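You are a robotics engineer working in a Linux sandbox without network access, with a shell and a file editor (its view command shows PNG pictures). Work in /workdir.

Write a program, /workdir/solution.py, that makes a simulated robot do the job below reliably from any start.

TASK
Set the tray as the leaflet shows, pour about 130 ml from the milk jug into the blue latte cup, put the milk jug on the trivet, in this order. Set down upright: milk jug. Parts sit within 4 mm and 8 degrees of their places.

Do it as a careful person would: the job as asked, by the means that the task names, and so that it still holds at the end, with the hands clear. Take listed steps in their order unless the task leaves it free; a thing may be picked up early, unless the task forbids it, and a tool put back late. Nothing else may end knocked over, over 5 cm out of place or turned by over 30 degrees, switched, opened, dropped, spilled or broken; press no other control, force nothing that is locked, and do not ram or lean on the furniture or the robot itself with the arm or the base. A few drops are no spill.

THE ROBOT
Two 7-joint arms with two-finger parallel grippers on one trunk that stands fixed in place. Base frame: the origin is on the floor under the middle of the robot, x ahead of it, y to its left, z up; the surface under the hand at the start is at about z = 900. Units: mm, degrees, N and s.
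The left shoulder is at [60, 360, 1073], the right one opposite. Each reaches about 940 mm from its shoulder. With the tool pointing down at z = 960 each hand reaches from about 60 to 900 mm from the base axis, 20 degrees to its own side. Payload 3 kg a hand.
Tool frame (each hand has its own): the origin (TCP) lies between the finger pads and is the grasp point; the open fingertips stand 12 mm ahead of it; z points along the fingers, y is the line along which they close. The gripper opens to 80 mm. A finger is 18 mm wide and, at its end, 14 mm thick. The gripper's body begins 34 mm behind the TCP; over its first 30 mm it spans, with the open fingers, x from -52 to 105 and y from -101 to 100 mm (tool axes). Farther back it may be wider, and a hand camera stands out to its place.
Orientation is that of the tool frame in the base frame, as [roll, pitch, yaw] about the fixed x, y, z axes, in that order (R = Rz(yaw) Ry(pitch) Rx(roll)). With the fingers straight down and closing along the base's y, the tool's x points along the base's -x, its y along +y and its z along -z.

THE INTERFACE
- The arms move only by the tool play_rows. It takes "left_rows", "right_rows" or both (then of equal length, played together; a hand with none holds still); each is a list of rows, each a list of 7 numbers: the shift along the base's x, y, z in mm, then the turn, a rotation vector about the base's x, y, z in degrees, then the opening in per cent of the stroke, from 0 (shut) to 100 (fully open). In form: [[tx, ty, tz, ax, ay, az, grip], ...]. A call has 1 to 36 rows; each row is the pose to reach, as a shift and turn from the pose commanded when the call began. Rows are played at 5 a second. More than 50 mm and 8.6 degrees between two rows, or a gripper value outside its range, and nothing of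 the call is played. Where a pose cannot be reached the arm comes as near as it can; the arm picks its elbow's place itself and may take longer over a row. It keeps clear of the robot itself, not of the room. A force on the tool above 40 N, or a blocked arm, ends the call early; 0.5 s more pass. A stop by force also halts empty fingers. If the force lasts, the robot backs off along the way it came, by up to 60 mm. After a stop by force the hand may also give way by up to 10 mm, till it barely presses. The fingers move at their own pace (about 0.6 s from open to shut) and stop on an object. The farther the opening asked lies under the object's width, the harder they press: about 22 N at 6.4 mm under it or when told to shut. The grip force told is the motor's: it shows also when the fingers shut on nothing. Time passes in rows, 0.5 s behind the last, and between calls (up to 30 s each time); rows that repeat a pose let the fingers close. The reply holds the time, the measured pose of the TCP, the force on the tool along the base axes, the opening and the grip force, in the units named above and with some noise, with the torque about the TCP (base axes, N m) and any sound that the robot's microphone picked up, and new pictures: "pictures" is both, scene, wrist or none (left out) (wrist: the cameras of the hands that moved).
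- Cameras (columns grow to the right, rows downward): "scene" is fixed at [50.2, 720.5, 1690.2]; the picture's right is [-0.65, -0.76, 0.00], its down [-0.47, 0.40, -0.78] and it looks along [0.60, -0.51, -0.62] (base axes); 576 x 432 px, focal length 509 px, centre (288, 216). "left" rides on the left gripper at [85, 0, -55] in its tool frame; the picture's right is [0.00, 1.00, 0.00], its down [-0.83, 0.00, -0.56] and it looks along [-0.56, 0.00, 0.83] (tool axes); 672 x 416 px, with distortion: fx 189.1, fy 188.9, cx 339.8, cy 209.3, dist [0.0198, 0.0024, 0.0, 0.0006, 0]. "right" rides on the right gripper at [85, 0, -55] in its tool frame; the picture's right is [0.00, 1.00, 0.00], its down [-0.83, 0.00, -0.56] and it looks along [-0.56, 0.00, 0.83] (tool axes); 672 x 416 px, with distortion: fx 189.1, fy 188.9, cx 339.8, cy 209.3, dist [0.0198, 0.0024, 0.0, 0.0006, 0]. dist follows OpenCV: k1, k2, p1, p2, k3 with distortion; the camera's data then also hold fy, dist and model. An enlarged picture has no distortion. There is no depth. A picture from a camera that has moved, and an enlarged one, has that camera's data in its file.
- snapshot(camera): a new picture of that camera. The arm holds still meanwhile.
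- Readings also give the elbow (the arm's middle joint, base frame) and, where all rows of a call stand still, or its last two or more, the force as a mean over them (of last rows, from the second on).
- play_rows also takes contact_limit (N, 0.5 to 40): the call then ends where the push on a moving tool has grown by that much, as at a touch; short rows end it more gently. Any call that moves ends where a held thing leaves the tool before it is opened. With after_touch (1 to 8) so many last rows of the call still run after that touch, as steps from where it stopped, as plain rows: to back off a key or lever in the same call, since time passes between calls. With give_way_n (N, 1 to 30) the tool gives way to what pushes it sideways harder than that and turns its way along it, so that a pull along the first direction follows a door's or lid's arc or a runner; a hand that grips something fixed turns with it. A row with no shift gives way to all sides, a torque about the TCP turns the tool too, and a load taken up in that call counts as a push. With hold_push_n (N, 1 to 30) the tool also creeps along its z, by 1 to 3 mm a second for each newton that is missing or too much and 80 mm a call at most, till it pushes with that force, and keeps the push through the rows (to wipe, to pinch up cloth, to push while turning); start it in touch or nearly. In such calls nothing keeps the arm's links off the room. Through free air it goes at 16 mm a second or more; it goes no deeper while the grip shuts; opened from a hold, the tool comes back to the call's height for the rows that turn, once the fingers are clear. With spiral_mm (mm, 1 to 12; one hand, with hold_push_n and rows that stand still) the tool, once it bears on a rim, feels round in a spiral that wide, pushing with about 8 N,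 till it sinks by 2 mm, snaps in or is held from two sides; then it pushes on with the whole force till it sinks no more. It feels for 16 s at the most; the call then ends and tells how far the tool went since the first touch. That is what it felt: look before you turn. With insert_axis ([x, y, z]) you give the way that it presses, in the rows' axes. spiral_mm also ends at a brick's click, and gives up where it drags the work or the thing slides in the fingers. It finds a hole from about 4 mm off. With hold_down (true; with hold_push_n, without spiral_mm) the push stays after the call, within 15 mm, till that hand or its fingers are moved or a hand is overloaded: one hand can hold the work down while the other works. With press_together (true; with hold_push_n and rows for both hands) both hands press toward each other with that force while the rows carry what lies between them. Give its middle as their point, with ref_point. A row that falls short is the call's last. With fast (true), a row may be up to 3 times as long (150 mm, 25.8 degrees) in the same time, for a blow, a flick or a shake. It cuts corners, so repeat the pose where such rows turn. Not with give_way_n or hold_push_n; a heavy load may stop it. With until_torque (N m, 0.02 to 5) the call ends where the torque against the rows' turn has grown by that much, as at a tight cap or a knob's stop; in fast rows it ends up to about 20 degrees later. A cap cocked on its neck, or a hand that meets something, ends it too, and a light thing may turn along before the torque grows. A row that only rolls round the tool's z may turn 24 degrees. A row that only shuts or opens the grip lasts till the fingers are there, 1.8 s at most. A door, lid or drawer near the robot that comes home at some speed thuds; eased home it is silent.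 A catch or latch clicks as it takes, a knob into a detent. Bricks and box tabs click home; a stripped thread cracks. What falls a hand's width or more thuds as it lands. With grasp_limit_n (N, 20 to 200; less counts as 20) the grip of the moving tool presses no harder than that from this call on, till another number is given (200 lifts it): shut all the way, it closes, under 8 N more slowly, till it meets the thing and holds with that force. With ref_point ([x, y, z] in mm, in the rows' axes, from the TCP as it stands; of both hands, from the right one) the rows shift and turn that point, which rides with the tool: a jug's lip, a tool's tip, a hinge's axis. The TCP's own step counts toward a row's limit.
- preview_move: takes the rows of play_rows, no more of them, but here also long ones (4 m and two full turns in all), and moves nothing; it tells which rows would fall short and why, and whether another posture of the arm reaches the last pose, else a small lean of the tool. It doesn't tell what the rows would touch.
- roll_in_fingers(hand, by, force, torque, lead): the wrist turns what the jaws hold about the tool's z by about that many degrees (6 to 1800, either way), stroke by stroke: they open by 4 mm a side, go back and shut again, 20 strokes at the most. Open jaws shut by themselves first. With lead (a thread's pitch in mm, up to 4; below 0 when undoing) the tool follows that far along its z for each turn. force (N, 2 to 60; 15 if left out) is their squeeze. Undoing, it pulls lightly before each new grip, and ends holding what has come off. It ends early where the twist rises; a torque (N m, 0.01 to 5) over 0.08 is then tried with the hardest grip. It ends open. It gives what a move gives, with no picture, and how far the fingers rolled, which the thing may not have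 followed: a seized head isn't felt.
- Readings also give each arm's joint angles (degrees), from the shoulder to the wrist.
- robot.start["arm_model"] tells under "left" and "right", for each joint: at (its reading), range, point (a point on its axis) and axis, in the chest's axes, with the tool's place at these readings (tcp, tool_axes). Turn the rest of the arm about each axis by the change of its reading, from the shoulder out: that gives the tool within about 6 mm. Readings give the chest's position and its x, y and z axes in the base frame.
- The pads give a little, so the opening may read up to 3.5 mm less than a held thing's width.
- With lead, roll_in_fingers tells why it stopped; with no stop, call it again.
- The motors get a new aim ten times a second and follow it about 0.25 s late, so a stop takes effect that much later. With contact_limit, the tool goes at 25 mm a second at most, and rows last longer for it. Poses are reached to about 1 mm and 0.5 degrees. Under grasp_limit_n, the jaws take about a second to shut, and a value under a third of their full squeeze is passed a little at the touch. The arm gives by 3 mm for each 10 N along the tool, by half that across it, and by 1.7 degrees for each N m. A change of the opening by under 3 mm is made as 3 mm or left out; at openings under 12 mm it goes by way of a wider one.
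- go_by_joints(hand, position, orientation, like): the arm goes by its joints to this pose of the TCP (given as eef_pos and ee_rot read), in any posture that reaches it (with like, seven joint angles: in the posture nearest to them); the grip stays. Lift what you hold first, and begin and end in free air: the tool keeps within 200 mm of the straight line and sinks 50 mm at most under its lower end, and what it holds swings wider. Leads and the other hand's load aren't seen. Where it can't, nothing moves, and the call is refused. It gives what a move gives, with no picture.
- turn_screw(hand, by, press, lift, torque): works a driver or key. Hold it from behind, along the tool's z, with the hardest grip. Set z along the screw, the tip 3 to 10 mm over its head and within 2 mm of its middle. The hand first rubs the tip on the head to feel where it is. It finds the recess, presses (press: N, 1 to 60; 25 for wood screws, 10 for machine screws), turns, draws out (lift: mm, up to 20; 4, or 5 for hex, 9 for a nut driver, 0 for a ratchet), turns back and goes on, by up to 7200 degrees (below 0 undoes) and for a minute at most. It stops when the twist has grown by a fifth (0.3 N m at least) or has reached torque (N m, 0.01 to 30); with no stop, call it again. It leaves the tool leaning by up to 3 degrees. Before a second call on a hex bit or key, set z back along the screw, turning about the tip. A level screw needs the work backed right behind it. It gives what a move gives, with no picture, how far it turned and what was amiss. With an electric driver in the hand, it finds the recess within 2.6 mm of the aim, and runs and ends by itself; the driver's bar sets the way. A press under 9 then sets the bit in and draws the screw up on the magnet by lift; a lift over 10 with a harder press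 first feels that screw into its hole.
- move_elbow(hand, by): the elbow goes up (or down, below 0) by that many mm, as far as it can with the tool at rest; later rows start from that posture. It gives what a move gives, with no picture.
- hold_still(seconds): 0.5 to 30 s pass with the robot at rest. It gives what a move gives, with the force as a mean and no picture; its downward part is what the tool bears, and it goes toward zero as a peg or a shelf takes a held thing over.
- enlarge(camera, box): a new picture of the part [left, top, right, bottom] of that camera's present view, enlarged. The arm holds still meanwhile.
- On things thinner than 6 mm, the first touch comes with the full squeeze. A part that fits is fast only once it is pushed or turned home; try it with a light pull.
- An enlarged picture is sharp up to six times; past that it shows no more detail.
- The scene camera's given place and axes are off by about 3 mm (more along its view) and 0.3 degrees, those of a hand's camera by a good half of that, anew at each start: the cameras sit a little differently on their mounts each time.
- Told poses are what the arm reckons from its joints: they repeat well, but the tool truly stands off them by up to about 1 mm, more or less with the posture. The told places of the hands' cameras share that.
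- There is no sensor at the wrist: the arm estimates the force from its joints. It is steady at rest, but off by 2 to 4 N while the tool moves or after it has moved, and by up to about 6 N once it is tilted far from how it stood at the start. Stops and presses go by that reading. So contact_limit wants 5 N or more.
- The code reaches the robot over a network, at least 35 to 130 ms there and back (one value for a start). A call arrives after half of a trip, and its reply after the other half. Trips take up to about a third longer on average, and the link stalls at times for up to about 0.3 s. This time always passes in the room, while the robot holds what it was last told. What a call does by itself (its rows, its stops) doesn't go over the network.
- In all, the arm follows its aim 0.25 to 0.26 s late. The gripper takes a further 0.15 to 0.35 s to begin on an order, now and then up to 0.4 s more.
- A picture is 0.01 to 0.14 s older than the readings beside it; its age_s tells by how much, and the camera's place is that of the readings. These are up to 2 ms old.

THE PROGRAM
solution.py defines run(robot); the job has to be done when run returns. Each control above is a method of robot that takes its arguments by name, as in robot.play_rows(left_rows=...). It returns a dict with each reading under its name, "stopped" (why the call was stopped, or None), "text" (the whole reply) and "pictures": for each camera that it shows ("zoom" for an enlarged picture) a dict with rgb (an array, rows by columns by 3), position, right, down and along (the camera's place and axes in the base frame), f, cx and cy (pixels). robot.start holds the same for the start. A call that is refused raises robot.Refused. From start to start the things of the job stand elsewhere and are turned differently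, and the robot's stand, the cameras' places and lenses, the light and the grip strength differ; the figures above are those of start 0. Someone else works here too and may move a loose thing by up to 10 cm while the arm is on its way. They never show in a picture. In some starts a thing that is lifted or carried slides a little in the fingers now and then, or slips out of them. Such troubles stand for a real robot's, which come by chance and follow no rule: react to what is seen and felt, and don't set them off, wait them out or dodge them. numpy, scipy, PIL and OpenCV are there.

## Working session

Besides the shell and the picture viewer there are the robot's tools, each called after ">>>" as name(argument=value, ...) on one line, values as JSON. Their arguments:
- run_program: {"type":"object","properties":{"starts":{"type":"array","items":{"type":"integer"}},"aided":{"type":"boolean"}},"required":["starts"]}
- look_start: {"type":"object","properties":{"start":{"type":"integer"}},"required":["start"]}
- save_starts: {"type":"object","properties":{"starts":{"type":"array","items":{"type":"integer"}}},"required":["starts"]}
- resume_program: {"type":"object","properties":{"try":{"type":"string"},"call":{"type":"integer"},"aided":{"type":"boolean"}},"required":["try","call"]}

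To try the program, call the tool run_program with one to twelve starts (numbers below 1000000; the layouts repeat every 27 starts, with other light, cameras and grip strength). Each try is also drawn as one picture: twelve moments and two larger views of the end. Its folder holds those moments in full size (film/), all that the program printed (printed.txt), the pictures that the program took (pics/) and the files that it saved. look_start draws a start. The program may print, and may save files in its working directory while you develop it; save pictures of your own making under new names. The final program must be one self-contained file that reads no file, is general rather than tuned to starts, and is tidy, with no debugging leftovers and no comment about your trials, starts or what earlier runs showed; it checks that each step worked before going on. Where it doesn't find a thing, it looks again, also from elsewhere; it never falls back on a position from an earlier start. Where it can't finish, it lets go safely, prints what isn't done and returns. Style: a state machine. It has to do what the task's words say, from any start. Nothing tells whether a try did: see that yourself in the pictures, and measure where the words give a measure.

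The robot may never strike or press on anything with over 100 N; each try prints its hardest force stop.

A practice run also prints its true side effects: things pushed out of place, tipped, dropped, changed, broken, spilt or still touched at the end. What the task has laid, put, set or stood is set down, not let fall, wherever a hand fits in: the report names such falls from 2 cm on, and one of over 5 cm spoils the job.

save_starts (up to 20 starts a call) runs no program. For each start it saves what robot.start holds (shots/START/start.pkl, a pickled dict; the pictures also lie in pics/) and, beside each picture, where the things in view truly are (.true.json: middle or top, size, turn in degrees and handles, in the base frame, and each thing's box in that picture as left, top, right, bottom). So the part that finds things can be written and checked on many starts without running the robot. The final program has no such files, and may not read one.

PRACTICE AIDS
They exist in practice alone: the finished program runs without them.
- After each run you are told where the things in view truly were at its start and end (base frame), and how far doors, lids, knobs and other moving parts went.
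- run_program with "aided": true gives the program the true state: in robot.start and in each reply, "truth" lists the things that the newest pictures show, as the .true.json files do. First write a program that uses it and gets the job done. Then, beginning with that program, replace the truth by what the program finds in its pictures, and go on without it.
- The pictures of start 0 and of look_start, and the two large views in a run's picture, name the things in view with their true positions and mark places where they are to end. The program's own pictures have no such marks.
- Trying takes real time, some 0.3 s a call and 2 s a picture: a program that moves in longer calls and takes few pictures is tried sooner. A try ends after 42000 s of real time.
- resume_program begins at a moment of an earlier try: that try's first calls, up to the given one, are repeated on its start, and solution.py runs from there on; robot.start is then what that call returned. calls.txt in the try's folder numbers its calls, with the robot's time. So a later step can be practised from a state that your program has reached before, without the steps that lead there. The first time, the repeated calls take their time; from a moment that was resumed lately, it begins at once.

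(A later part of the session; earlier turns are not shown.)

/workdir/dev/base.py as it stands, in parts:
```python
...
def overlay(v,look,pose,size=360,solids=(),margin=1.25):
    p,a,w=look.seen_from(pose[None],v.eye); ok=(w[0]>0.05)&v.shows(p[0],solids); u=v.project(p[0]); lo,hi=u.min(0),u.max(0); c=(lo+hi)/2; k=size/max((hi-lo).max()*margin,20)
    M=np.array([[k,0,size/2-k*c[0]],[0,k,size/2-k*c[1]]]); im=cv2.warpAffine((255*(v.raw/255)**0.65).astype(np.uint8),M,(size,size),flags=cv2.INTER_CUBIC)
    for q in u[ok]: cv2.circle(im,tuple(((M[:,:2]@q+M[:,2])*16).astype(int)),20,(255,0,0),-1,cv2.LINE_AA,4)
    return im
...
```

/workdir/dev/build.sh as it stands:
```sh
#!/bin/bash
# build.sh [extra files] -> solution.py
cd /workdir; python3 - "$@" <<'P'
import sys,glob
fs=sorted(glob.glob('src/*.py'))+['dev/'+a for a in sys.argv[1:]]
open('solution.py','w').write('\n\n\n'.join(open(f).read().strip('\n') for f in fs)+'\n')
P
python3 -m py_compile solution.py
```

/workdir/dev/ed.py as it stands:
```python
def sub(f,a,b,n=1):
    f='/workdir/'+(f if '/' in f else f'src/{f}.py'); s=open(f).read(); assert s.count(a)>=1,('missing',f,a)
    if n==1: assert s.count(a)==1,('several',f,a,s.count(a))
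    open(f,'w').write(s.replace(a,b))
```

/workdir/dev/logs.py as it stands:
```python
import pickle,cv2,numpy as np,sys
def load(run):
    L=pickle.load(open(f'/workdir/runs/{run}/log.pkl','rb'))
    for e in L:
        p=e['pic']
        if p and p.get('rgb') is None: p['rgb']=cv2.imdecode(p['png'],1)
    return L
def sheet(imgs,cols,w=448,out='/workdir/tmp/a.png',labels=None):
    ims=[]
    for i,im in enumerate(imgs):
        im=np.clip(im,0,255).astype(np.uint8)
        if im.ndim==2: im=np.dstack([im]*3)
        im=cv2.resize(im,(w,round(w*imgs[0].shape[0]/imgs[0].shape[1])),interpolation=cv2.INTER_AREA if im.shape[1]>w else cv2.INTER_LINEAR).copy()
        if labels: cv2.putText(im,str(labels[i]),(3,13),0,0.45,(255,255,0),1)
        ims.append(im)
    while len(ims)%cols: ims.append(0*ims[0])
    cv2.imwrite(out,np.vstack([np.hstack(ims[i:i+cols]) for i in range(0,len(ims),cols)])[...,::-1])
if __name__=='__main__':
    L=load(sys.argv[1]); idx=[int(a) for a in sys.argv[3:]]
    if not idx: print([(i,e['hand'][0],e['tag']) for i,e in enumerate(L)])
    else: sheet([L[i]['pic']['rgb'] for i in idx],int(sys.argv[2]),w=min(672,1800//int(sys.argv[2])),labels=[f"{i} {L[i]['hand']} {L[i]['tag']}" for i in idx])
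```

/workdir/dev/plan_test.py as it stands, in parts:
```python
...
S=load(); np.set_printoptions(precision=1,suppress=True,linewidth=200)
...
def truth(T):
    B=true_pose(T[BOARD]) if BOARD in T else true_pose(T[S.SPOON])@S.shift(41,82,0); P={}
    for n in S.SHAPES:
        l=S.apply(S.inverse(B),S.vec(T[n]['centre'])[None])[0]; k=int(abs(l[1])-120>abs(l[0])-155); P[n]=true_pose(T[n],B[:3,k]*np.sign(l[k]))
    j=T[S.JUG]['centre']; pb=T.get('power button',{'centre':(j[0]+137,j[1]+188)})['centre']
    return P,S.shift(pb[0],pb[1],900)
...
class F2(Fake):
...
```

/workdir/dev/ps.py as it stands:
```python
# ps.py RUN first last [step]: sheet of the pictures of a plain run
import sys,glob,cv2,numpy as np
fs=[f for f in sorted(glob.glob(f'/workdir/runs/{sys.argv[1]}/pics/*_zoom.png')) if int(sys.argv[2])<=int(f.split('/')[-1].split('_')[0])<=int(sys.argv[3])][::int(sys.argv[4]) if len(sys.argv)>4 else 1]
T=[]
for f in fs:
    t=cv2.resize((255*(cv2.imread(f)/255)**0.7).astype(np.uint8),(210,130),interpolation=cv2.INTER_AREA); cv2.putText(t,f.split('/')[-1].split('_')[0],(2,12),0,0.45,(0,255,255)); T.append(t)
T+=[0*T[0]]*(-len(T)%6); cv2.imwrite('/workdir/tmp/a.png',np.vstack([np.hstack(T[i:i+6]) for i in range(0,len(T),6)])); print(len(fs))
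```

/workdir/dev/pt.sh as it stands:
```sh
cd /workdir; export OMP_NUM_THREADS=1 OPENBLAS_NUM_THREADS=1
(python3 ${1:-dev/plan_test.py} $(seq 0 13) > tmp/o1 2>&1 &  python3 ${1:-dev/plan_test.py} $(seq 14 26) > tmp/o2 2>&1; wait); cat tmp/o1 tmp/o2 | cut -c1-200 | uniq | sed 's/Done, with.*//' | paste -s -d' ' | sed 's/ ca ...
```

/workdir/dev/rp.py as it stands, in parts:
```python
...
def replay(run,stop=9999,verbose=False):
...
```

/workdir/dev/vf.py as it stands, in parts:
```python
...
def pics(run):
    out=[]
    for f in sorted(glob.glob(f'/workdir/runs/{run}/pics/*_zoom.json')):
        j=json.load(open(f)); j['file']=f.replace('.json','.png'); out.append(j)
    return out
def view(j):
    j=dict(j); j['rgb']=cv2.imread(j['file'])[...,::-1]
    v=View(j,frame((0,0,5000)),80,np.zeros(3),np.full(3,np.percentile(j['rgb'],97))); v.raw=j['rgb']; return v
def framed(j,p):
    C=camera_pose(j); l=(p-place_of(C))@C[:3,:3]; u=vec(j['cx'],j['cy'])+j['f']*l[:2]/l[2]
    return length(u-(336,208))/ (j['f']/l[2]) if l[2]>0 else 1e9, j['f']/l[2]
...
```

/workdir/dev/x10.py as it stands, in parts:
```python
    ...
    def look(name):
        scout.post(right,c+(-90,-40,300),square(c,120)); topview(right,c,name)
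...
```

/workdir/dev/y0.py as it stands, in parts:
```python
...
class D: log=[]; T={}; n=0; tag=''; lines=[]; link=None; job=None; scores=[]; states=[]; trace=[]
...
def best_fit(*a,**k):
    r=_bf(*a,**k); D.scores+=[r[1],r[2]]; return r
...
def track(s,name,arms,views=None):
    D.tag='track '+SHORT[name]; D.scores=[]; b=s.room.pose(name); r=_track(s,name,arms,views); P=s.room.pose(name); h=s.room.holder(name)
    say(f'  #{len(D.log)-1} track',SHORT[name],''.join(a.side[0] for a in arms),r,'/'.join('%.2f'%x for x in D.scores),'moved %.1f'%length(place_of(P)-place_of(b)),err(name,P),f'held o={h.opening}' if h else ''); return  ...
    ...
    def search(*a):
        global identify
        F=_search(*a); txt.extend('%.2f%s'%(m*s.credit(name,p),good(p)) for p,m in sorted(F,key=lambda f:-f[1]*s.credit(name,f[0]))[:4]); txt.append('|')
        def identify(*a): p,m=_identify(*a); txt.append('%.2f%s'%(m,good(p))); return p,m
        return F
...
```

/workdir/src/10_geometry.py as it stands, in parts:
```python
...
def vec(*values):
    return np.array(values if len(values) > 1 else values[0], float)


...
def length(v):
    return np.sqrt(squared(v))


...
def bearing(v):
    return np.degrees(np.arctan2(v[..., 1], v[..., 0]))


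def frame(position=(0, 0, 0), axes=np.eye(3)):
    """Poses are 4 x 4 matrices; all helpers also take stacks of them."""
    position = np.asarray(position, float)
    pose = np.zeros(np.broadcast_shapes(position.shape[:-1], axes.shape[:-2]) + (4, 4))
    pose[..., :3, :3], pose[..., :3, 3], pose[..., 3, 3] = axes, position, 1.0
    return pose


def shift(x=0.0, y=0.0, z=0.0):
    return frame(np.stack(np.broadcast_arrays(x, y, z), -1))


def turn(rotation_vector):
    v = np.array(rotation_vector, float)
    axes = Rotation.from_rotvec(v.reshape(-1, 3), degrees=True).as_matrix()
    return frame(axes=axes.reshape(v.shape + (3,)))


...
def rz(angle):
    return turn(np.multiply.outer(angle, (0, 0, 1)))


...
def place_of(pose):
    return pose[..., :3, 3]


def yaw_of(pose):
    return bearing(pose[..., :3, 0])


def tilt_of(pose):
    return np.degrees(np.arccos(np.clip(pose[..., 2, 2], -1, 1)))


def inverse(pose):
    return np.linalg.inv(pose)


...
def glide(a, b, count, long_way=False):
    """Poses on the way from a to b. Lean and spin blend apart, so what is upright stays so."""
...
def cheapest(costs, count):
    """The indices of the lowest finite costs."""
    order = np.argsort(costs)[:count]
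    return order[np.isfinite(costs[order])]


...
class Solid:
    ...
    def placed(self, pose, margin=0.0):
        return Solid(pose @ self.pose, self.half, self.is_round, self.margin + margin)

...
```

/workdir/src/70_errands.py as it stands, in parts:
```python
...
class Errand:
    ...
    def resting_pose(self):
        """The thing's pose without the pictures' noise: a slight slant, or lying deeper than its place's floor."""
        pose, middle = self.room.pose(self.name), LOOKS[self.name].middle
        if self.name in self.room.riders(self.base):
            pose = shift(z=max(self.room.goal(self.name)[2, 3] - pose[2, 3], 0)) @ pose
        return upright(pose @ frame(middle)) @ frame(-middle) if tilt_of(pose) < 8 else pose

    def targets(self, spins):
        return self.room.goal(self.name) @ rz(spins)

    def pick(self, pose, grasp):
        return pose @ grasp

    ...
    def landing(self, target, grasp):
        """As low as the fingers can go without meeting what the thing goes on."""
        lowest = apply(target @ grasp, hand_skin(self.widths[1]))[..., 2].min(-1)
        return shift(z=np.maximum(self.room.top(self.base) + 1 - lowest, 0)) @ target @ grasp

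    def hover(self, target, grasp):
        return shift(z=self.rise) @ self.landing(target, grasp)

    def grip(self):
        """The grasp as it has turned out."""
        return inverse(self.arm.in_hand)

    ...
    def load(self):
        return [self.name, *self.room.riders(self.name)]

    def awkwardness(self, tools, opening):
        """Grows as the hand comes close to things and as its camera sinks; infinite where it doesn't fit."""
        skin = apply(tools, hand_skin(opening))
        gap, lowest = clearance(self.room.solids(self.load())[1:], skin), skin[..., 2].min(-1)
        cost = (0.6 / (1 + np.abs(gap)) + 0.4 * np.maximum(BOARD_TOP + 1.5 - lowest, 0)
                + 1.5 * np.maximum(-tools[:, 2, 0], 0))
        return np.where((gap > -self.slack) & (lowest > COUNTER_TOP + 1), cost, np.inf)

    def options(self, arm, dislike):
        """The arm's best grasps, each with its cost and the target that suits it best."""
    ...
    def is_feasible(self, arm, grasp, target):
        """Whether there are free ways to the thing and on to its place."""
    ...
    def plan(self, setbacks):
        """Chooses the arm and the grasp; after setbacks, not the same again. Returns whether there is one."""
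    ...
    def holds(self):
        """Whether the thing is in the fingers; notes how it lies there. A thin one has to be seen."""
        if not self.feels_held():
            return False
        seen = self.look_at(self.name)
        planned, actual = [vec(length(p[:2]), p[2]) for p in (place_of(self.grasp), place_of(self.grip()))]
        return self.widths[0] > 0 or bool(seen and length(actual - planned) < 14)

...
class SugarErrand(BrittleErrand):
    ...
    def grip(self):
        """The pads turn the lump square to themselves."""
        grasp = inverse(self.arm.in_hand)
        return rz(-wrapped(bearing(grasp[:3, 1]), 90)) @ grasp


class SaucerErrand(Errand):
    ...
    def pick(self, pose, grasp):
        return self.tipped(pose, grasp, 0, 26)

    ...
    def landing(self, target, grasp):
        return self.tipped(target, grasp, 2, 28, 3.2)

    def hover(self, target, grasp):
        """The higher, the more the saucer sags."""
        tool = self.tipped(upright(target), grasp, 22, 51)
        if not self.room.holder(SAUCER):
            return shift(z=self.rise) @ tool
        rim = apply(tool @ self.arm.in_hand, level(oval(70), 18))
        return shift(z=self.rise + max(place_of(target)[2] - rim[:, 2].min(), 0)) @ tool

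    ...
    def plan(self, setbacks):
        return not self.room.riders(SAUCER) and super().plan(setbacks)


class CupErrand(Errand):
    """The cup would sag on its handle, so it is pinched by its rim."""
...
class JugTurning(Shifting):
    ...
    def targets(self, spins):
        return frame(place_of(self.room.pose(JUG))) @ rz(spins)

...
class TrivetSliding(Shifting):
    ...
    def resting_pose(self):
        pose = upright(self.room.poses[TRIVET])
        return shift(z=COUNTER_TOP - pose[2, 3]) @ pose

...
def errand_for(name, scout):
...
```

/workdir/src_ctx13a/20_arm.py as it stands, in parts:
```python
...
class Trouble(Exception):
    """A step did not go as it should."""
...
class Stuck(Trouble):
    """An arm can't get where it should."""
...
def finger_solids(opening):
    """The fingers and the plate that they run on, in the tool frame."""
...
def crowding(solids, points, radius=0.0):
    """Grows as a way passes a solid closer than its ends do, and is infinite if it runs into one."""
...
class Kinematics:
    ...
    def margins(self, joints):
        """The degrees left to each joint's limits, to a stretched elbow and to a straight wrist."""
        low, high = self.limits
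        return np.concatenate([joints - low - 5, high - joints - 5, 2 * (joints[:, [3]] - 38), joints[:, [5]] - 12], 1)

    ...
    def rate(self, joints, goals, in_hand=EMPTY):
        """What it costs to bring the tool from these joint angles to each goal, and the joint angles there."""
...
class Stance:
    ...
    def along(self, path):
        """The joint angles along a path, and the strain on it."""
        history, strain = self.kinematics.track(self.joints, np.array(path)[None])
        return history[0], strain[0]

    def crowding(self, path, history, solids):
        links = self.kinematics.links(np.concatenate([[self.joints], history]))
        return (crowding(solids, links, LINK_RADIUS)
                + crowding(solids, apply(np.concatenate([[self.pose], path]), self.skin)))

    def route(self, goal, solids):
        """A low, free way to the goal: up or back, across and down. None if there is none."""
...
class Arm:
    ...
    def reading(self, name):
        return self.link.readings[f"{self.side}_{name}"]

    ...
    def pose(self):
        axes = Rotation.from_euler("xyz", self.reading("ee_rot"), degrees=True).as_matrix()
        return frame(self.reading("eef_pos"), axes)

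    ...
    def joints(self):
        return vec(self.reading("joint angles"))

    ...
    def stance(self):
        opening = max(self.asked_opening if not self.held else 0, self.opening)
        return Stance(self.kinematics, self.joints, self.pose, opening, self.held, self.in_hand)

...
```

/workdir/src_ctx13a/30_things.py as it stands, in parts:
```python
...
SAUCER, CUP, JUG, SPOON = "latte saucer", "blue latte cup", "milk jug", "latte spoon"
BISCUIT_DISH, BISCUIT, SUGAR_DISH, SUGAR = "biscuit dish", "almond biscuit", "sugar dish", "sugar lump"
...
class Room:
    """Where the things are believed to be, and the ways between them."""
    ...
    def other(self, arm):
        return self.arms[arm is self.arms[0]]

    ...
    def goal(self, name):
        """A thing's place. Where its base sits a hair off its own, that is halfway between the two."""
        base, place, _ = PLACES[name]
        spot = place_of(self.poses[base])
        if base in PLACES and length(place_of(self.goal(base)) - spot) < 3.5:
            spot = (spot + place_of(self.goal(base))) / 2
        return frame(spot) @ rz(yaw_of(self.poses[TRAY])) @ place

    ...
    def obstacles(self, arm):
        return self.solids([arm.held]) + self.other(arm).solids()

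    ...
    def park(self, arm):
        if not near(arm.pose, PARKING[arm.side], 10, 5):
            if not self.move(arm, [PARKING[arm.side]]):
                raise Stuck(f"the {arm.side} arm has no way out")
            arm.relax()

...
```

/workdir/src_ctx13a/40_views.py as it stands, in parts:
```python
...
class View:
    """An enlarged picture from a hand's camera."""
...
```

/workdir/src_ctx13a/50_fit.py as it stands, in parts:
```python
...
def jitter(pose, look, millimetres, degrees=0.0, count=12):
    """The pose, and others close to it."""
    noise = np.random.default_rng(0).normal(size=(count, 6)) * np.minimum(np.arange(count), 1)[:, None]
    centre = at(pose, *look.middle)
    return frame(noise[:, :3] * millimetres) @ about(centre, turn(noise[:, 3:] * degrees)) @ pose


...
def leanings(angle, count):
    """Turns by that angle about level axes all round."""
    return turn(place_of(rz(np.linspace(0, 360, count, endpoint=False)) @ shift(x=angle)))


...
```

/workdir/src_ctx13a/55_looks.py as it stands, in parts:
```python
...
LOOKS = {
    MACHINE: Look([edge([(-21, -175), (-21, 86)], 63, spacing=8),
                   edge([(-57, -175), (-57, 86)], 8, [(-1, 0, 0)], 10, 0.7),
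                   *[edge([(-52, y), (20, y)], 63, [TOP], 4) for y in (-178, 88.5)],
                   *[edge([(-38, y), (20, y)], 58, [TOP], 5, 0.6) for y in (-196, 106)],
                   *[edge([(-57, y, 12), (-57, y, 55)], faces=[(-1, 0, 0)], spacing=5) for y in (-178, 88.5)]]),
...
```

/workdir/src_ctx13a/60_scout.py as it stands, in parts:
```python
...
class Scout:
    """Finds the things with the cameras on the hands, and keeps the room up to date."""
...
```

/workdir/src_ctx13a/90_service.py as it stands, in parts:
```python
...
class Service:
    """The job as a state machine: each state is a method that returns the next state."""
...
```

```bash
cd /workdir; export OMP_NUM_THREADS=1 OPENBLAS_NUM_THREADS=1; tail -45 runs/038_start1016/calls.txt | awk '{printf "%s:%s ",$1,substr($4,1,4)}'; echo; grep " spot " runs/039_start1020/dev.txt | cut -c1-150 | head -12; grep -E "(approach|take|carry|set_down) cup" runs/039_start1016/dev.txt; python3 dev/rp.py 039_start1020; cat > solution.py <<'P'
import pickle
def run(robot): pickle.dump(dict(robot.start),open('state.pkl','wb'))
P
```

```text
299:enla 300:enla 301:enla 302:enla 303:enla 304:enla 305:enla 306:enla 307:enla 308:enla 309:enla 310:enla 311:play 312:play 313:play 314:play 315:play 316:play 317:play 318:enla 319:enla 320:enla 321:enla 322:play 323:play 324:enla 325:enla 326:enla 327:enla 328:enla 329:enla 330:enla 331:enla 332:enla 333:enla 334:enla 335:enla 336:enla 337:enla 338:play 339:go_b 340:play 341:go_b 342:play 343:play 
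 10    3.2   #7 spot tray True 0.66* 0.27! 0.26! 0.09! | 0.74* err [-1.2  1.4 -0.8] tilt 0.1/0 yaw -0.5 cpu 7.1
 16   14.9   #11 spot cup True 0.69* | 0.72* err [-1.2  0.1 -0. ] tilt 0.3/0 yaw -0.4 cpu 4.0
 18   14.9   #13 spot jug True 0.60* 0.31! 0.30! 0.28! | 0.50* err [-0.9  0.4 -0.5] tilt 0.2/0 yaw -0.5 cpu 8.4
 34   37.7   #27 spot saucer True 0.75* 0.18! 0.16! 0.13! | 0.74* err [-0.8  0.3  0.1] tilt 0.2/0 cpu 3.2
 36   37.7   #29 spot green True 0.60* 0.20! 0.03! 0.01! | 0.58* err [-0.4  0.4 -1.6] tilt 0.4/0 cpu 2.5
 38   37.7   #31 spot blue True 0.54* 0.16! 0.09! 0.06! | 0.60* err [-1.1  1.9  0.9] tilt 43.6/44 cpu 1.9
 44   37.7   #37 spot spoon False 0.41! 0.38! 0.38! 0.34! | 0.29! 0.27! 0.30!  cpu 9.2
 46   37.7   #39 spot biscuit True 0.80* 0.53! 0.40! 0.31! | 0.82* err [-1.1  0.6 -0.8] tilt 37.2/38 cpu 1.9
 50   37.7   #43 spot lump True 0.69* 0.57! 0.43! 0.35! | 0.72* 0.47! err [-1.6  0.8 -0.1] tilt 0.7/0 yaw -0.0 cpu 8.3
 62   73.7   #53 spot spoon True 0.66* 0.38! 0.35! 0.34! | 0.67* err [-0.5 -0.8 -2.6] tilt 0.5/0 yaw -0.2 cpu 8.4
 68   86.0   #57 spot trivet True 0.56* 0.09! | 0.46* err [ 0.1  0.6 -3. ] tilt 2.8/0 cpu 1.4
 82  108.1   #64 spot saucer True 0.75* 0.18! 0.15! 0.14! | 0.74* err [-0.5 -0.5 -0.5] tilt 0.1/0 cpu 2.0
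267  381.8 approach cup left o 25.3 q [ -8 -49   0 131   0  98  -8]
273  397.5 take cup left o 25.3 q [-19  21  28 113  13  29 108]
279  405.0 carry cup left o 5.7 q [-18  24  28 110  11  28 109]
280  409.1 set_down cup left o 5.7 q [-26  -8  30 141  42  41  66]
base 84
survey@68:533MB/65s plan@68:201MB/1s latte saucer: the latte saucer is not where it was
approach@74:201MB/1s recover@74:201MB/0s search@74:201MB/0s plan@74:203MB/1s latte saucer: the latte saucer is not where it was
approach@76:203MB/1s recover@76:203MB/0s search@82:275MB/3s plan@82:199MB/1s approach@90:203MB/2s take@96:203MB/1s carry@112:203MB/6s set_down@124:237MB/6s check@128:237MB/5s plan@128:218MB/1s approach@137:218MB/2s take@143:218MB/1s carry@144:218MB/0s set_down@150:219MB/3s check@152:219MB/3s plan@152:267MB/3s approach@158:218MB/1s take@163:218MB/0s carry@164:218MB/0s set_down@171:219MB/3s check@173:219MB/2s plan@173:219MB/1s approach@181:219MB/2s take@187:219MB/1s carry@188:219MB/0s set_down@195:219MB/3s check@197:219MB/3s plan@197:219MB/0s approach@203:219MB/1s take@209:219MB/0s carry@210:219MB/0s set_down@217:219MB/3s check@219:219MB/2s plan@221:219MB/0s approach@228:219MB/2s take@234:219MB/1s carry@235:219MB/0s set_down@242:219MB/3s check@244:219MB/3s plan@244:219MB/1s approach@250:219MB/2s take@256:219MB/1s carry@257:219MB/0s set_down@268:233MB/6s check@272:234MB/5s look_for_crumbs@278:234MB/2s plan@278:234MB/0s approach@284:234MB/2s take@286:234MB/0s carry@289:234MB/1s set_down@290:234MB/0s check@294:234MB/2s inspect@312:234MB/12s plan@312:234MB/0s approach@318:234MB/2s take@322:234MB/0s carry@323:234MB/0s set_down@325:234MB/0s check@326:234MB/1s plan@326:234MB/0s approach@336:234MB/4s take@341:234MB/1s pour@386:234MB/5s carry@388:234MB/0s set_down@397:234MB/2s check@399:234MB/2s inspect@423:237MB/15s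 finish@429:231MB/0s 
```

>>> resume_program(try="038_start1016", call=301)

```text
start 1016: the program ran to its end; ended at 653 s after 0 calls; force stops 0; side effects: blue cup is still touched; picture: runs/040_start1016/film.png
truly, at the start (base frame, mm): serving board middle [601.0, 210.0, 908.0], turned -90.0 degrees; latte saucer middle [687.0, -75.0, 920.0], turned -88.0 degrees; blue latte cup middle [776.0, 284.0, 932.0], turned 110.0 degrees; biscuit dish middle [761.0, -269.0, 921.0], turned 167.0 degrees; sugar dish middle [659.0, -220.0, 919.0], turned -136.0 degrees; almond biscuit middle [519.0, -78.0, 915.0], turned -86.0 degrees; sugar lump middle [511.0, -158.0, 908.0], turned -153.0 degrees; latte spoon middle [568.0, -110.0, 923.0], turned -88.0 degrees; milk jug middle [765.0, 136.0, 955.0], turned -118.0 degrees; trivet middle [888.0, -24.0, 904.0], turned 179.0 degrees; dose dial middle [893.0, 281.0, 1176.0], turned to 60.0 degrees (shut 0.0, open 60.0); crockery board middle [651.0, -148.0, 909.0], turned -88.0 degrees; grind button middle [896.0, 324.0, 1168.0], slid to -0.0 (shut 0.0, open 2.0); power button middle [902.0, 324.0, 1192.0], slid to -0.0 (shut 0.0, open 2.0); program button middle [899.0, 236.0, 1180.0], slid to -0.0 (shut 0.0, open 2.0); one-cup button middle [899.0, 205.0, 1180.0], slid to -0.0 (shut 0.0, open 2.0)
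truly, at the end (base frame, mm): serving board middle [601.0, 210.0, 908.0], turned -90.0 degrees; latte saucer middle [602.0, 288.0, 921.0], turned -36.0 degrees; blue latte cup middle [774.0, 284.0, 953.0], turned 112.0 degrees; biscuit dish middle [634.0, 162.0, 922.0], turned -151.0 degrees; sugar dish middle [634.0, 88.0, 920.0], turned -101.0 degrees; almond biscuit middle [635.0, 162.0, 929.0], turned 117.0 degrees; sugar lump middle [633.0, 88.0, 927.0], turned 109.0 degrees; latte spoon middle [549.0, 129.0, 915.0], turned -90.0 degrees; milk jug middle [765.0, 136.0, 955.0], turned -118.0 degrees; trivet middle [888.0, -24.0, 904.0], turned 179.0 degrees; drip tray middle [924.0, 281.0, 935.0], turned -90.0 degrees; drip grid middle [940.0, 281.0, 959.0], turned -90.0 degrees; top coffee cabinet drawer middle [705.0, 200.0, 771.0], slid to 0.0 (shut 0.0, open 475.0); steam wand middle [907.0, 153.0, 1097.0], turned to -0.0 degrees (shut 0.0, open 45.0); portafilter middle [885.0, 236.0, 1104.0], turned -104.0 degrees; dosing cup middle [957.0, 351.0, 1001.0], turned -90.0 degrees
truly, parts that move: dose dial turns from 0 (shut) to 60 (open) degrees: 60 at the start, 60 to 60 on the way, 60 at the end; grind button slides from 0 (shut) to 2 (open) mm: -0 at the start, -0 to -0 on the way, -0 at the end; power button slides from 0 (shut) to 2 (open) mm: -0 at the start, -0 to -0 on the way, -0 at the end; program button slides from 0 (shut) to 2 (open) mm: -0 at the start, -0 to -0 on the way, -0 at the end; one-cup button slides from 0 (shut) to 2 (open) mm: -0 at the start, -0 to -0 on the way, -0 at the end; two-cup button slides from 0 (shut) to 2 (open) mm: -0 at the start, -0 to -0 on the way, -0 at the end; steam wand turns from 0 (shut) to 45 (open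) degrees: -0 at the start, -0 to -0 on the way, -0 at the end; top coffee cabinet drawer slides from 0 (shut) to 475 (open) mm: 0 at the start, 0 to 0 on the way, 0 at the end
```

```bash
cd /workdir; bash dev/build.sh; export OMP_NUM_THREADS=1 OPENBLAS_NUM_THREADS=1; cat > tmp/c3.py <<'P'
import sys; sys.path.insert(0,'/workdir/dev')
from vf import *
import b2
st=pickle.load(open('runs/040_start1016/state.pkl','rb')); s0=pickle.load(open('runs/039_start1016/start.pkl','rb'))
link=types.SimpleNamespace(readings=dict(s0)); arms=[Arm(link,s) for s in('left','right')]; link.readings.update(st)
room=Room(arms); L=pickle.load(open('runs/039_start1016/log.pkl','rb')); e=[e for e in L if e['call']<273][-1]; room.poses=dict(e['beliefs']); del L
room.machine=shift(902,324,900); arm=[a for a in arms if a.opening<10][0]
print(arm.side,arm.joints,place_of(arm.pose),arm.reading('ee_rot'),'other',place_of(room.other(arm).pose)); print('margins',arm.kinematics.margins(arm.joints[None]))
cup=shift(774,284,953)@rz(112)@shift(-17.5,0,-32.5); J=pics('038_start1016'); j=[j for j in J if length(vec(j['position'])-place_of(arm.pose@arm.camera.mount))<1]; print(len(j))
arm.held=CUP; arm.in_hand=inverse(arm.pose)@cup; sc=Scout(room); v=view(j[0]); v.blinds=[s.placed(arm.pose) for s in finger_solids(arm.opening)]
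print(sc.track(CUP,None,[v]),place_of(room.pose(CUP)),tilt_of(room.pose(CUP)),yaw_of(room.pose(CUP)))
E=CupErrand(sc); E.arm=arm; grip=E.grip(); T=E.targets(E.spins); land=E.landing(T,grip)
print('grip',place_of(grip),bearing(place_of(grip)),'awk',E.awkwardness(land,18),'rate',arm.kinematics.rate(arm.joints,land,arm.in_hand))
way=arm.stance.route(E.hover(T[0],grip),room.obstacles(arm)); print('route',way is not None)
p=glide(arm.pose@arm.in_hand,E.hover(T[0],grip)@arm.in_hand,8)@inverse(arm.in_hand); H,s=arm.stance.along(p); print(H.round(),s,arm.kinematics.margins(H).min(1))
print('crowd',arm.stance.crowding(p,H,room.obstacles(arm)))
P
python3 tmp/c3.py
```

```text
left [-121.6  -36.8  120.7  105.9   66.4   49.4   79.3] [737.5 249.2 981.8] [-169.1, -23.4, -69.2] other [ 329.1 -400.  1269.3]
margins [[ 37.4  57.2 279.7  94.9 225.4  77.4 283.3 280.6 130.8  38.3  63.1  92.6 124.6  34.7 135.8  37.4]]
12
True [779.74 268.98 920.16] 0.6153512504676789 112.09099436938624
grip [-2.47 45.92 62.14] 93.08050227858428 awk [0.03] rate (array([inf]), array([[-101.15,   18.07,  104.81,  143.35,   10.47,   30.28,   85.05]]))
route True
[[-119.  -33.  119.  111.   65.   49.   76.]
 [-116.  -29.  117.  115.   63.   48.   73.]
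 [-112.  -25.  114.  120.   61.   47.   70.]
 [-108.  -20.  111.  124.   58.   46.   68.]
 [-102.  -14.  106.  128.   53.   44.   67.]
 [ -91.   -6.   96.  133.   44.   40.   69.]
 [ -71.  -14.   74.  135.   53.   47.   60.]
 [ -67.  -17.   69.  138.   55.   51.   56.]] inf [36.7  35.94 34.95 33.61 31.61 27.69 33.63 30.59]
crowd inf
```

```bash
cd /workdir/dev && python3 - <<'P'
from ed import sub
sub('00_head','from collections import namedtuple\n','from collections import namedtuple\nfrom functools import lru_cache\n')
sub('40_views','''        self.rgb = np.asarray(picture["rgb"], np.float32) / np.float32(white)
''','''        self.rgb, self.white = np.asarray(picture["rgb"]), np.float32(white)
''')
sub('40_views','''        self.filtered = {}
''','')
sub('40_views','''    def sample(self, pixels, size=1.0, lens=blurred):''','''    @lru_cache(maxsize=16)
    def filtered(self, lens, size):
        return lens(np.float32(self.rgb) / self.white, size)

    def sample(self, pixels, size=1.0, lens=blurred):''')
sub('40_views','''        if (lens, size) not in self.filtered:
            self.filtered[lens, size] = lens(self.rgb, size)
''','')
sub('40_views','self.filtered[lens, size], where','self.filtered(lens, size), where')
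sub('70_errands','''        costs = np.minimum(self.awkwardness(landings, self.widths[1] + 8), 10)
        for i in cheapest(costs + arm.kinematics.rate(arm.joints, landings, arm.in_hand)[0], 5):
''','''        strain = np.minimum(arm.kinematics.rate(arm.joints, landings, arm.in_hand)[0], 20)
        for i in cheapest(strain + np.minimum(self.awkwardness(landings, self.widths[1] + 8), 10), 5):
''')
sub('70_errands','raise Trouble(f"there is no way to the place of the {self.name}")','raise Stuck(f"there is no way to the place of the {self.name}")')
sub('70_errands','raise Trouble(f"there is no way to the {self.name}")','raise Stuck(f"there is no way to the {self.name}")')
sub('80_pour','raise Trouble("there is no way to pour")','raise Stuck("there is no way to pour")')
sub('80_pour','raise Trouble("there is no place to watch the cup from")','raise Stuck("there is no place to watch the cup from")')
P
cd ..; export OMP_NUM_THREADS=1 OPENBLAS_NUM_THREADS=1; cat > tmp/m2.py <<'P'
import sys; sys.path.insert(0,'/workdir/dev')
from rp import *
import functools
View.filtered=functools.lru_cache(int(sys.argv[1]))(View.filtered.__wrapped__)
replay('039_start1020',69,True); print(View.filtered.cache_info())
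P
for n in 16 24; do python3 tmp/m2.py $n & done; wait; for n in 32 999; do python3 tmp/m2.py $n & done; wait; python3 dev/ps.py 038_start1013 28 170 2
```

```text
survey@68:257MB/65s plan@68:237MB/1s end
CacheInfo(hits=6131, misses=632, maxsize=24, currsize=24)
survey@68:222MB/66s plan@68:210MB/1s end
CacheInfo(hits=5886, misses=877, maxsize=16, currsize=16)
survey@68:1150MB/63s plan@68:1174MB/1s end
CacheInfo(hits=6455, misses=308, maxsize=999, currsize=308)
survey@68:286MB/64s plan@68:271MB/1s end
CacheInfo(hits=6217, misses=546, maxsize=32, currsize=32)
32
```

View /workdir/tmp/a.png

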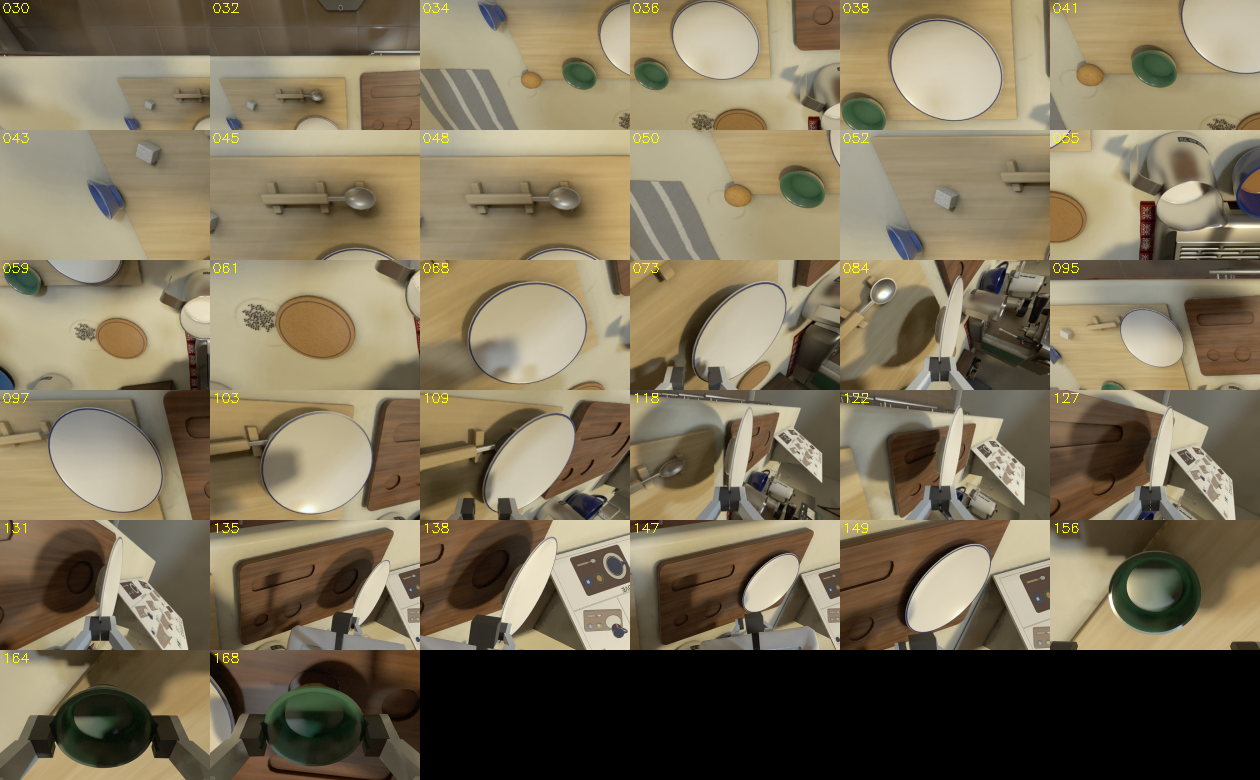

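```bash
cd /workdir && export OMP_NUM_THREADS=1 OPENBLAS_NUM_THREADS=1; cat > tmp/c4.py <<'P'
import sys; sys.path.insert(0,'/workdir/dev')
from vf import *
J=pics('038_start1013'); look=LOOKS[BISCUIT]; p=vec(754,-234,920); num=lambda j:int(j['file'][-12:-9])
C=[j for j in J if framed(j,p)[0]<12]; print([num(j) for j in C])
def V(j):
    v=view(j); v.white=np.float32(np.median(v.raw.reshape(-1,3),0)*1.15); return v
tiles=[]
for g in (C[:2],C[2:4]):
    vs=[V(j) for j in g]; leans=np.concatenate([[frame()],leanings(30,6),leanings(60,6)])
    ms=[best_fit(look,(frame(p)@l@frame(-look.patch))[None],vs,2.6,look.freedom) for l in leans]
    print([f'{tilt_of(m.pose):.0f}:{m.share:.2f}' for m in ms], place_of(ms[0].pose))
    tiles+=[overlay(v,look,ms[0].pose,200,margin=2.5) for v in vs]
cv2.imwrite('tmp/a.png',np.hstack(tiles)[...,::-1])
print([(num(j),np.round(j['position']).tolist()) for j in J if 172<num(j)<200])
P
python3 tmp/c4.py
```

```text
[35, 50, 51, 183, 184, 189, 191, 194]
['4:0.84', '4:0.85', '5:0.84', '5:0.85', '5:0.85', '5:0.85', '5:0.85', '38:0.60', '51:0.63', '18:0.64', '21:0.61', '47:0.64', '26:0.69'] [ 754.35 -230.74  909.43]
['1:0.85', '1:0.85', '1:0.85', '1:0.85', '1:0.85', '3:0.81', '1:0.84', '1:0.84', '19:0.66', '21:0.61', '55:0.63', '34:0.65', '43:0.54'] [ 749.71 -231.89  914.41]
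[(173, [684.0, 247.0, 1053.0]), (174, [685.0, 247.0, 1053.0]), (181, [613.0, -38.0, 1329.0]), (182, [612.0, -427.0, 1329.0]), (183, [613.0, -37.0, 1329.0]), (184, [612.0, -427.0, 1329.0]), (189, [687.0, -323.0, 1115.0]), (191, [721.0, -284.0, 1043.0]), (194, [718.0, -290.0, 1012.0]), (199, [717.0, -293.0, 1021.0])]
```

View /workdir/tmp/a.png

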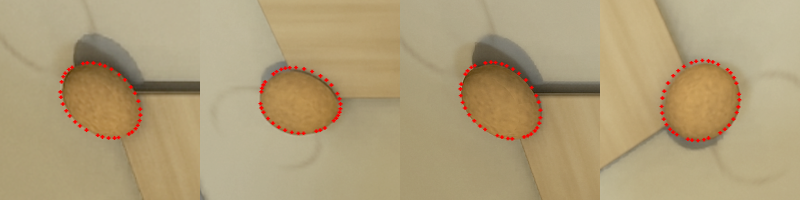

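```bash
cd /workdir && export OMP_NUM_THREADS=1 OPENBLAS_NUM_THREADS=1; bash dev/build.sh; cat > tmp/c5.py <<'P'
import sys; sys.path.insert(0,'/workdir/dev')
from vf import *
J=pics('038_start1013'); look=LOOKS[BISCUIT]; p=vec(754,-234,920); num=lambda j:int(j['file'][-12:-9])
W=None
def V(j):
    global W
    v=view(j); W=W if W is not None else np.float32(np.median(v.raw.reshape(-1,3),0)*1.05); v.white=W; return v
V([j for j in J if num(j)==34][0])
vs=[V(j) for j in J if 30<=num(j)<=37]; cu=[V(j) for j in J if num(j) in(50,51)]
for d in ((0,0,0),(1,2,0),(-2,1,0),(2,-1,0)):
  for pose,m in sorted(search(look,vs,vec(594+30,280-370,909)+d,230),key=lambda f:-f[1])[:1]:
    q,m2=identify(look,jitter(pose,look,np.minimum(look.freedom[:3],1.5),np.minimum(look.freedom[3:],6),20),cu,2.0,())
    print(place_of(pose),'%.0f %.2f'%(tilt_of(pose),m),'->',place_of(q),'%.0f %.2f'%(tilt_of(q),m2))
P
python3 tmp/c5.py & cat > tmp/c6.py <<'P'
import sys; sys.path.insert(0,'/workdir/dev')
from plan_test import *
r=F2(S,14); r.calls=r.relaxed=0; P,M=truth(r.T); job=r.job=S.Service(r); room=job.room; room.machine=M; room.poses=dict(P)
for n in (S.SAUCER,S.BISCUIT_DISH): room.poses[n]=room.goal(n)
for a in room.arms: room.park(a)
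rng=np.random.default_rng(0); out=[]
for i in range(14):
    room.poses[S.BISCUIT]=S.frame(rng.normal(size=3)*1.5)@P[S.BISCUIT]@S.turn(rng.normal(size=3)*(5,5,90))
    e=S.errand_for(S.BISCUIT,job.scout); out.append((round(S.tilt_of(room.poses[S.BISCUIT])),e.plan(0)))
print(out)
P
python3 tmp/c6.py; wait
```

```text
[ 754.34 -230.68  909.4 ] 4 0.85 -> [ 753.99 -230.81  909.44] 2 0.83
[ 754.34 -230.74  909.39] 4 0.85 -> [ 754.31 -230.72  909.34] 3 0.83
[ 754.36 -230.71  909.38] 4 0.85 -> [ 754.22 -230.73  909.38] 3 0.83
[ 754.32 -230.78  909.38] 4 0.85 -> [ 753.98 -230.83  909.45] 2 0.83
[(3, False), (7, False), (5, False), (8, False), (5, False), (3, False), (8, False), (5, False), (6, False), (7, False), (3, False), (10, True), (7, False), (3, False)]
```

```bash
cd /workdir && export OMP_NUM_THREADS=1 OPENBLAS_NUM_THREADS=1; cat > tmp/c6.py <<'P'
import sys; sys.path.insert(0,'/workdir/dev')
from plan_test import *
r=F2(S,14); r.calls=r.relaxed=0; P,M=truth(r.T); job=r.job=S.Service(r); room=job.room; room.machine=M; room.poses=dict(P)
for n in (S.SAUCER,S.BISCUIT_DISH): room.poses[n]=room.goal(n)
for a in room.arms: room.park(a)
e=S.errand_for(S.BISCUIT,job.scout); e.slack=1.8
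for arm in room.arms:
    picks=e.pick(e.resting_pose(),e.grasps); aw=e.awkwardness(picks,e.opening); st=arm.kinematics.rate(arm.joints,picks)[0]
    lean=S.tilt_of(picks@S.EMPTY).round(); c=e.dislike+aw+0.5*e.awkwardness(picks@S.shift(z=-45),e.opening); free=S.cheapest(c,400)
    print(arm.side,len(picks),{int(l):(int(np.isfinite(aw[lean==l]).sum()),int(np.isfinite((aw+st)[lean==l]).sum()),int((lean[free]==l).sum()),int(np.isfinite(st[free][lean[free]==l]).sum())) for l in np.unique(lean)})
    O=e.options(arm,e.dislike); print(len(O),[e.is_feasible(*o[1:]) for o in O[:10]])
P
python3 tmp/c6.py
```

```text
left 1944 {0: (216, 0, 216, 0), 12: (432, 0, 155, 0), 24: (422, 0, 29, 0), 36: (283, 0, 0, 0), 48: (214, 3, 0, 0)}
0 []
right 1944 {0: (216, 186, 216, 186), 12: (432, 369, 155, 135), 24: (422, 325, 29, 23), 36: (283, 156, 0, 0), 48: (214, 103, 0, 0)}
0 []
```

```bash
cd /workdir/dev && python3 - <<'P'
from ed import sub
sub('10_geometry','''def square(middle, half):''','''def varied(costs, count):
    """The indices of some finite costs: the very lowest, and ever fewer of the higher ones."""
    order = cheapest(costs, len(costs))
    count = min(count, len(order))
    return order[np.arange(count) + ((len(order) - count) * np.linspace(0, 1, count) ** 4).astype(int)]


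def square(middle, half):''')
sub('70_errands','free = cheapest(costs, 400)','free = varied(costs, 400)')
sub('70_errands','best = cheapest(costs, 900 // len(targets))','best = varied(costs, 1200 // len(targets))')
sub('70_errands','''        self.slack = 0.0    # how far the hand may reach into the things' margins
''','''        self.slack = 0.0    # how far the hand may reach into the things' margins
        self.hitches = 0    # how often something has gone wrong with this grasp
''')
sub('90_service','''        if errand and errand.arm:
            if errand.arm.held and not errand.holds():''','''        if errand and errand.arm:
            errand.hitches += 1
            if errand.arm.held and not errand.holds():''')
sub('90_service','not (worn_out or needs_hand or errand.engaged):','not (worn_out or needs_hand or errand.engaged or errand.hitches > 3):')
P
cd ..; bash dev/build.sh; awk 'length>120{print FILENAME": "FNR}' solution.py; timeout 575 bash dev/pt.sh | sed 's/ hd / /; s/strain //' | paste -s -d'|'
```

```text
0 r26 r0 r2 r0 r0 r0 r26 r0 r88 -20.0 0.3|1 l26 [r post True 230] r0 r0 l0 l0 l0 l26 l0 r88 -10.0 0.3|2 r26 r0 r1 r0 l0 r0 r37 r0 r88 0.0 0.2|3 r26 r27 r3 r30 l0 l0 r26 r0 r0 r88 -5.0 0.2|4 r26 r0 r0 r0 l0 l0 r26 r15 r0 r88 -10.0 0.7|5 l26 [r post True 230] r12 r12 r31 l0 l0 l26 l0 r88 -15.0 0.4|6 r26 l0 r0 r28 r0 r0 r37 r0 r88 -15.0 0.2|7 r26 r0 r6 r0 r0 r0 r26 r0 r0 r88 -20.0 0.3|8 r26 r0 r0 r0 r15 r0 l26 l0 r88 -15.0 0.2|9 r26 r0 r0 r0 r0 r0 r26 r15 r0 r88 -15.0 0.2|10 r26 r4 r0 r36 r0 l0 l26 r30 l0 r88 -15.0 0.2|11 r26 r0 r1 r9 r0 l0 r37 r0 r0 r88 -10.0 0.2|12 r26 r0 r0 r0 l0 l0 l16 r42 l0 r88 -15.0 0.3|13 r17 r25 r0 r0 r0 l0 l26 l42 r0 r88 -10.0 0.3|14 l26 [r post True 251] r12 r12 r5 l0 l0 l26 l42 l0 r88 -10.0 0.6|15 r26 r22 r12 r0 r0 r0 r26 r0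 r88 -15.0 0.2|16 l26 [r post True 255] r8 l12 l0 l12 r0 l26 r42 l0 r88 -15.0 1.0|17 l26 r0 l6 r0 r0 l0 l26 l0 r88 -15.0 0.5|18 l26 r0 r0 l0 r0 l0 l37 [r post True 230] r30 r0 r88 -10.0 0.3|19 r26 r0 r0 l0 r16 l0 r37 r0 r0 r88 -10.0 0.2|20 r26 r0 r5 r0 r0 l0 l26 r30 l0 r88 -15.0 0.1|21 l26 r0 r2 r44 r0 r0 l26 r30 r0 r88 -10.0 0.6|22 r26 l0 r0 r0 l0 l0 r37 r0 r0 r88 -10.0 0.3|23 r26 r0 r0 r0 r0 l0 l26 r42 l0 r88 -15.0 0.8|24 r26 r0 r0 r0 l0 l0 r26 r0 r88 -10.0 0.6|25 r26 r19 r0 r0 r0 l0 l26 r30 r0 r88 -10.0 0.4|26 r26 r0 r0 l40 l0 l0 l37 r42 l0 r88 -15.0 0.9|
```

```bash
cd /workdir && for f in dev/{pf,sa,sl,gr,tj,tiles}.py; do echo "$f: $(head -1 $f | cut -c1-120)"; done; grep -l "change" tmp/*.py dev/*.py | head; cat dev/fake.py; grep -h "TRUTH MOVED" runs/03[0-9]*/dev.txt | python3 -c "
import sys,re,collections,numpy as np
c=collections.Counter()
for l in sys.stdin:
    m=re.search(r'MOVED (\w+) (\[.*?\]) (\[.*?\])',l); d=np.linalg.norm(np.array(eval(m[2]))-eval(m[3]))
    if d>25: c[m[1]]+=1
print(c)"
```

```text
dev/pf.py: # pf.py RUNprefix.. : after-run of the first pour against filtered readings
dev/sa.py: # saucer carries: pinch depth / sag after closing, after the lift, worst on the way and last
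dev/sl.py: # sl.py RUNprefix.. : the saucer's true place (forward, aside; from the hand's view) while it is lowered
dev/gr.py: # gr.py thing RUNprefix.. : the closing of each grasp on the thing
dev/tj.py: # tj.py RUN from to : jug and trivet truth by call
dev/tiles.py: # tiles.py : survey tiles of the board region from the y0 logs -> tmp/tiles.pkl
tmp/solution_037.py
tmp/solution_038.py
dev/plan_test.py
# kinematic stand-in for the robot, to test planning offline
import pickle,json,glob,sys,time,importlib.util,numpy as np
def load():
    sp=importlib.util.spec_from_file_location('sol','/workdir/solution.py'); m=importlib.util.module_from_spec(sp); sp.loader.exec_module(m); return m
class Fake:
    class Refused(Exception): pass
    def __init__(s,S,n):
        s.S=S; s.start=pickle.load(open(f'/workdir/shots/{n}/start.pkl','rb')); s.T={}
        for f in glob.glob(f'/workdir/shots/{n}/pics/*.true.json'):
            for t in json.load(open(f))['things']: s.T[t['name']]=t
        s.start['truth']=list(s.T.values()); s.r={k:v for k,v in s.start.items() if k not in('truth','pictures')}; s.r['stopped']=None
        s.K={h:S.Kinematics(s.start,h) for h in('left','right')}; s.worst=0
    def set(s,h,q):
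        P=s.K[h].forward(q[None])[0][0]; s.r[h+'_joint angles']=list(q); s.r[h+'_eef_pos']=list(P[:3,3].round(1)); s.r[h+'_ee_rot']=list(s.S.Rotation.from_matrix(P[:3,:3]).as_euler('xyz',degrees=True))
    def play_rows(s,**k):
        S=s.S
        for h in('left','right'):
            if h+'_rows' not in k: continue
            rows=np.array(k[h+'_rows']); q=np.array(s.r[h+'_joint angles']); P=s.K[h].forward(q[None])[0][0]
            d=np.diff(np.vstack([np.zeros(6),rows[:,:6]]),axis=0); assert len(rows)<=36 and S.length(d[:,:3]).max()<=50,(len(rows),S.length(d[:,:3]).max())
            path=S.frame(P[:3,3]+rows[:,:3],(S.turn(rows[:,3:6])@P)[:,:3,:3]); assert S.length(S.turn_between(np.concatenate([[P],path[:-1]]),path)).max()<=8.6
            H,st=s.K[h].track(q,path[None]); s.set(h,H[0,-1]); s.r[h+'_opening']=rows[-1,6]*.8; s.r['time_s']+=len(rows)*.2+.5; s.worst=max(s.worst,st[0])
        return dict(s.r)
    def snapshot(s,camera): return dict(s.r,pictures={camera:None})
    def enlarge(s,camera,box): return dict(s.r,pictures={'zoom':None})
    def hold_still(s,seconds): return dict(s.r)
Counter({'trivet': 29, 'saucer': 7, 'tray': 3, 'green': 2})
```

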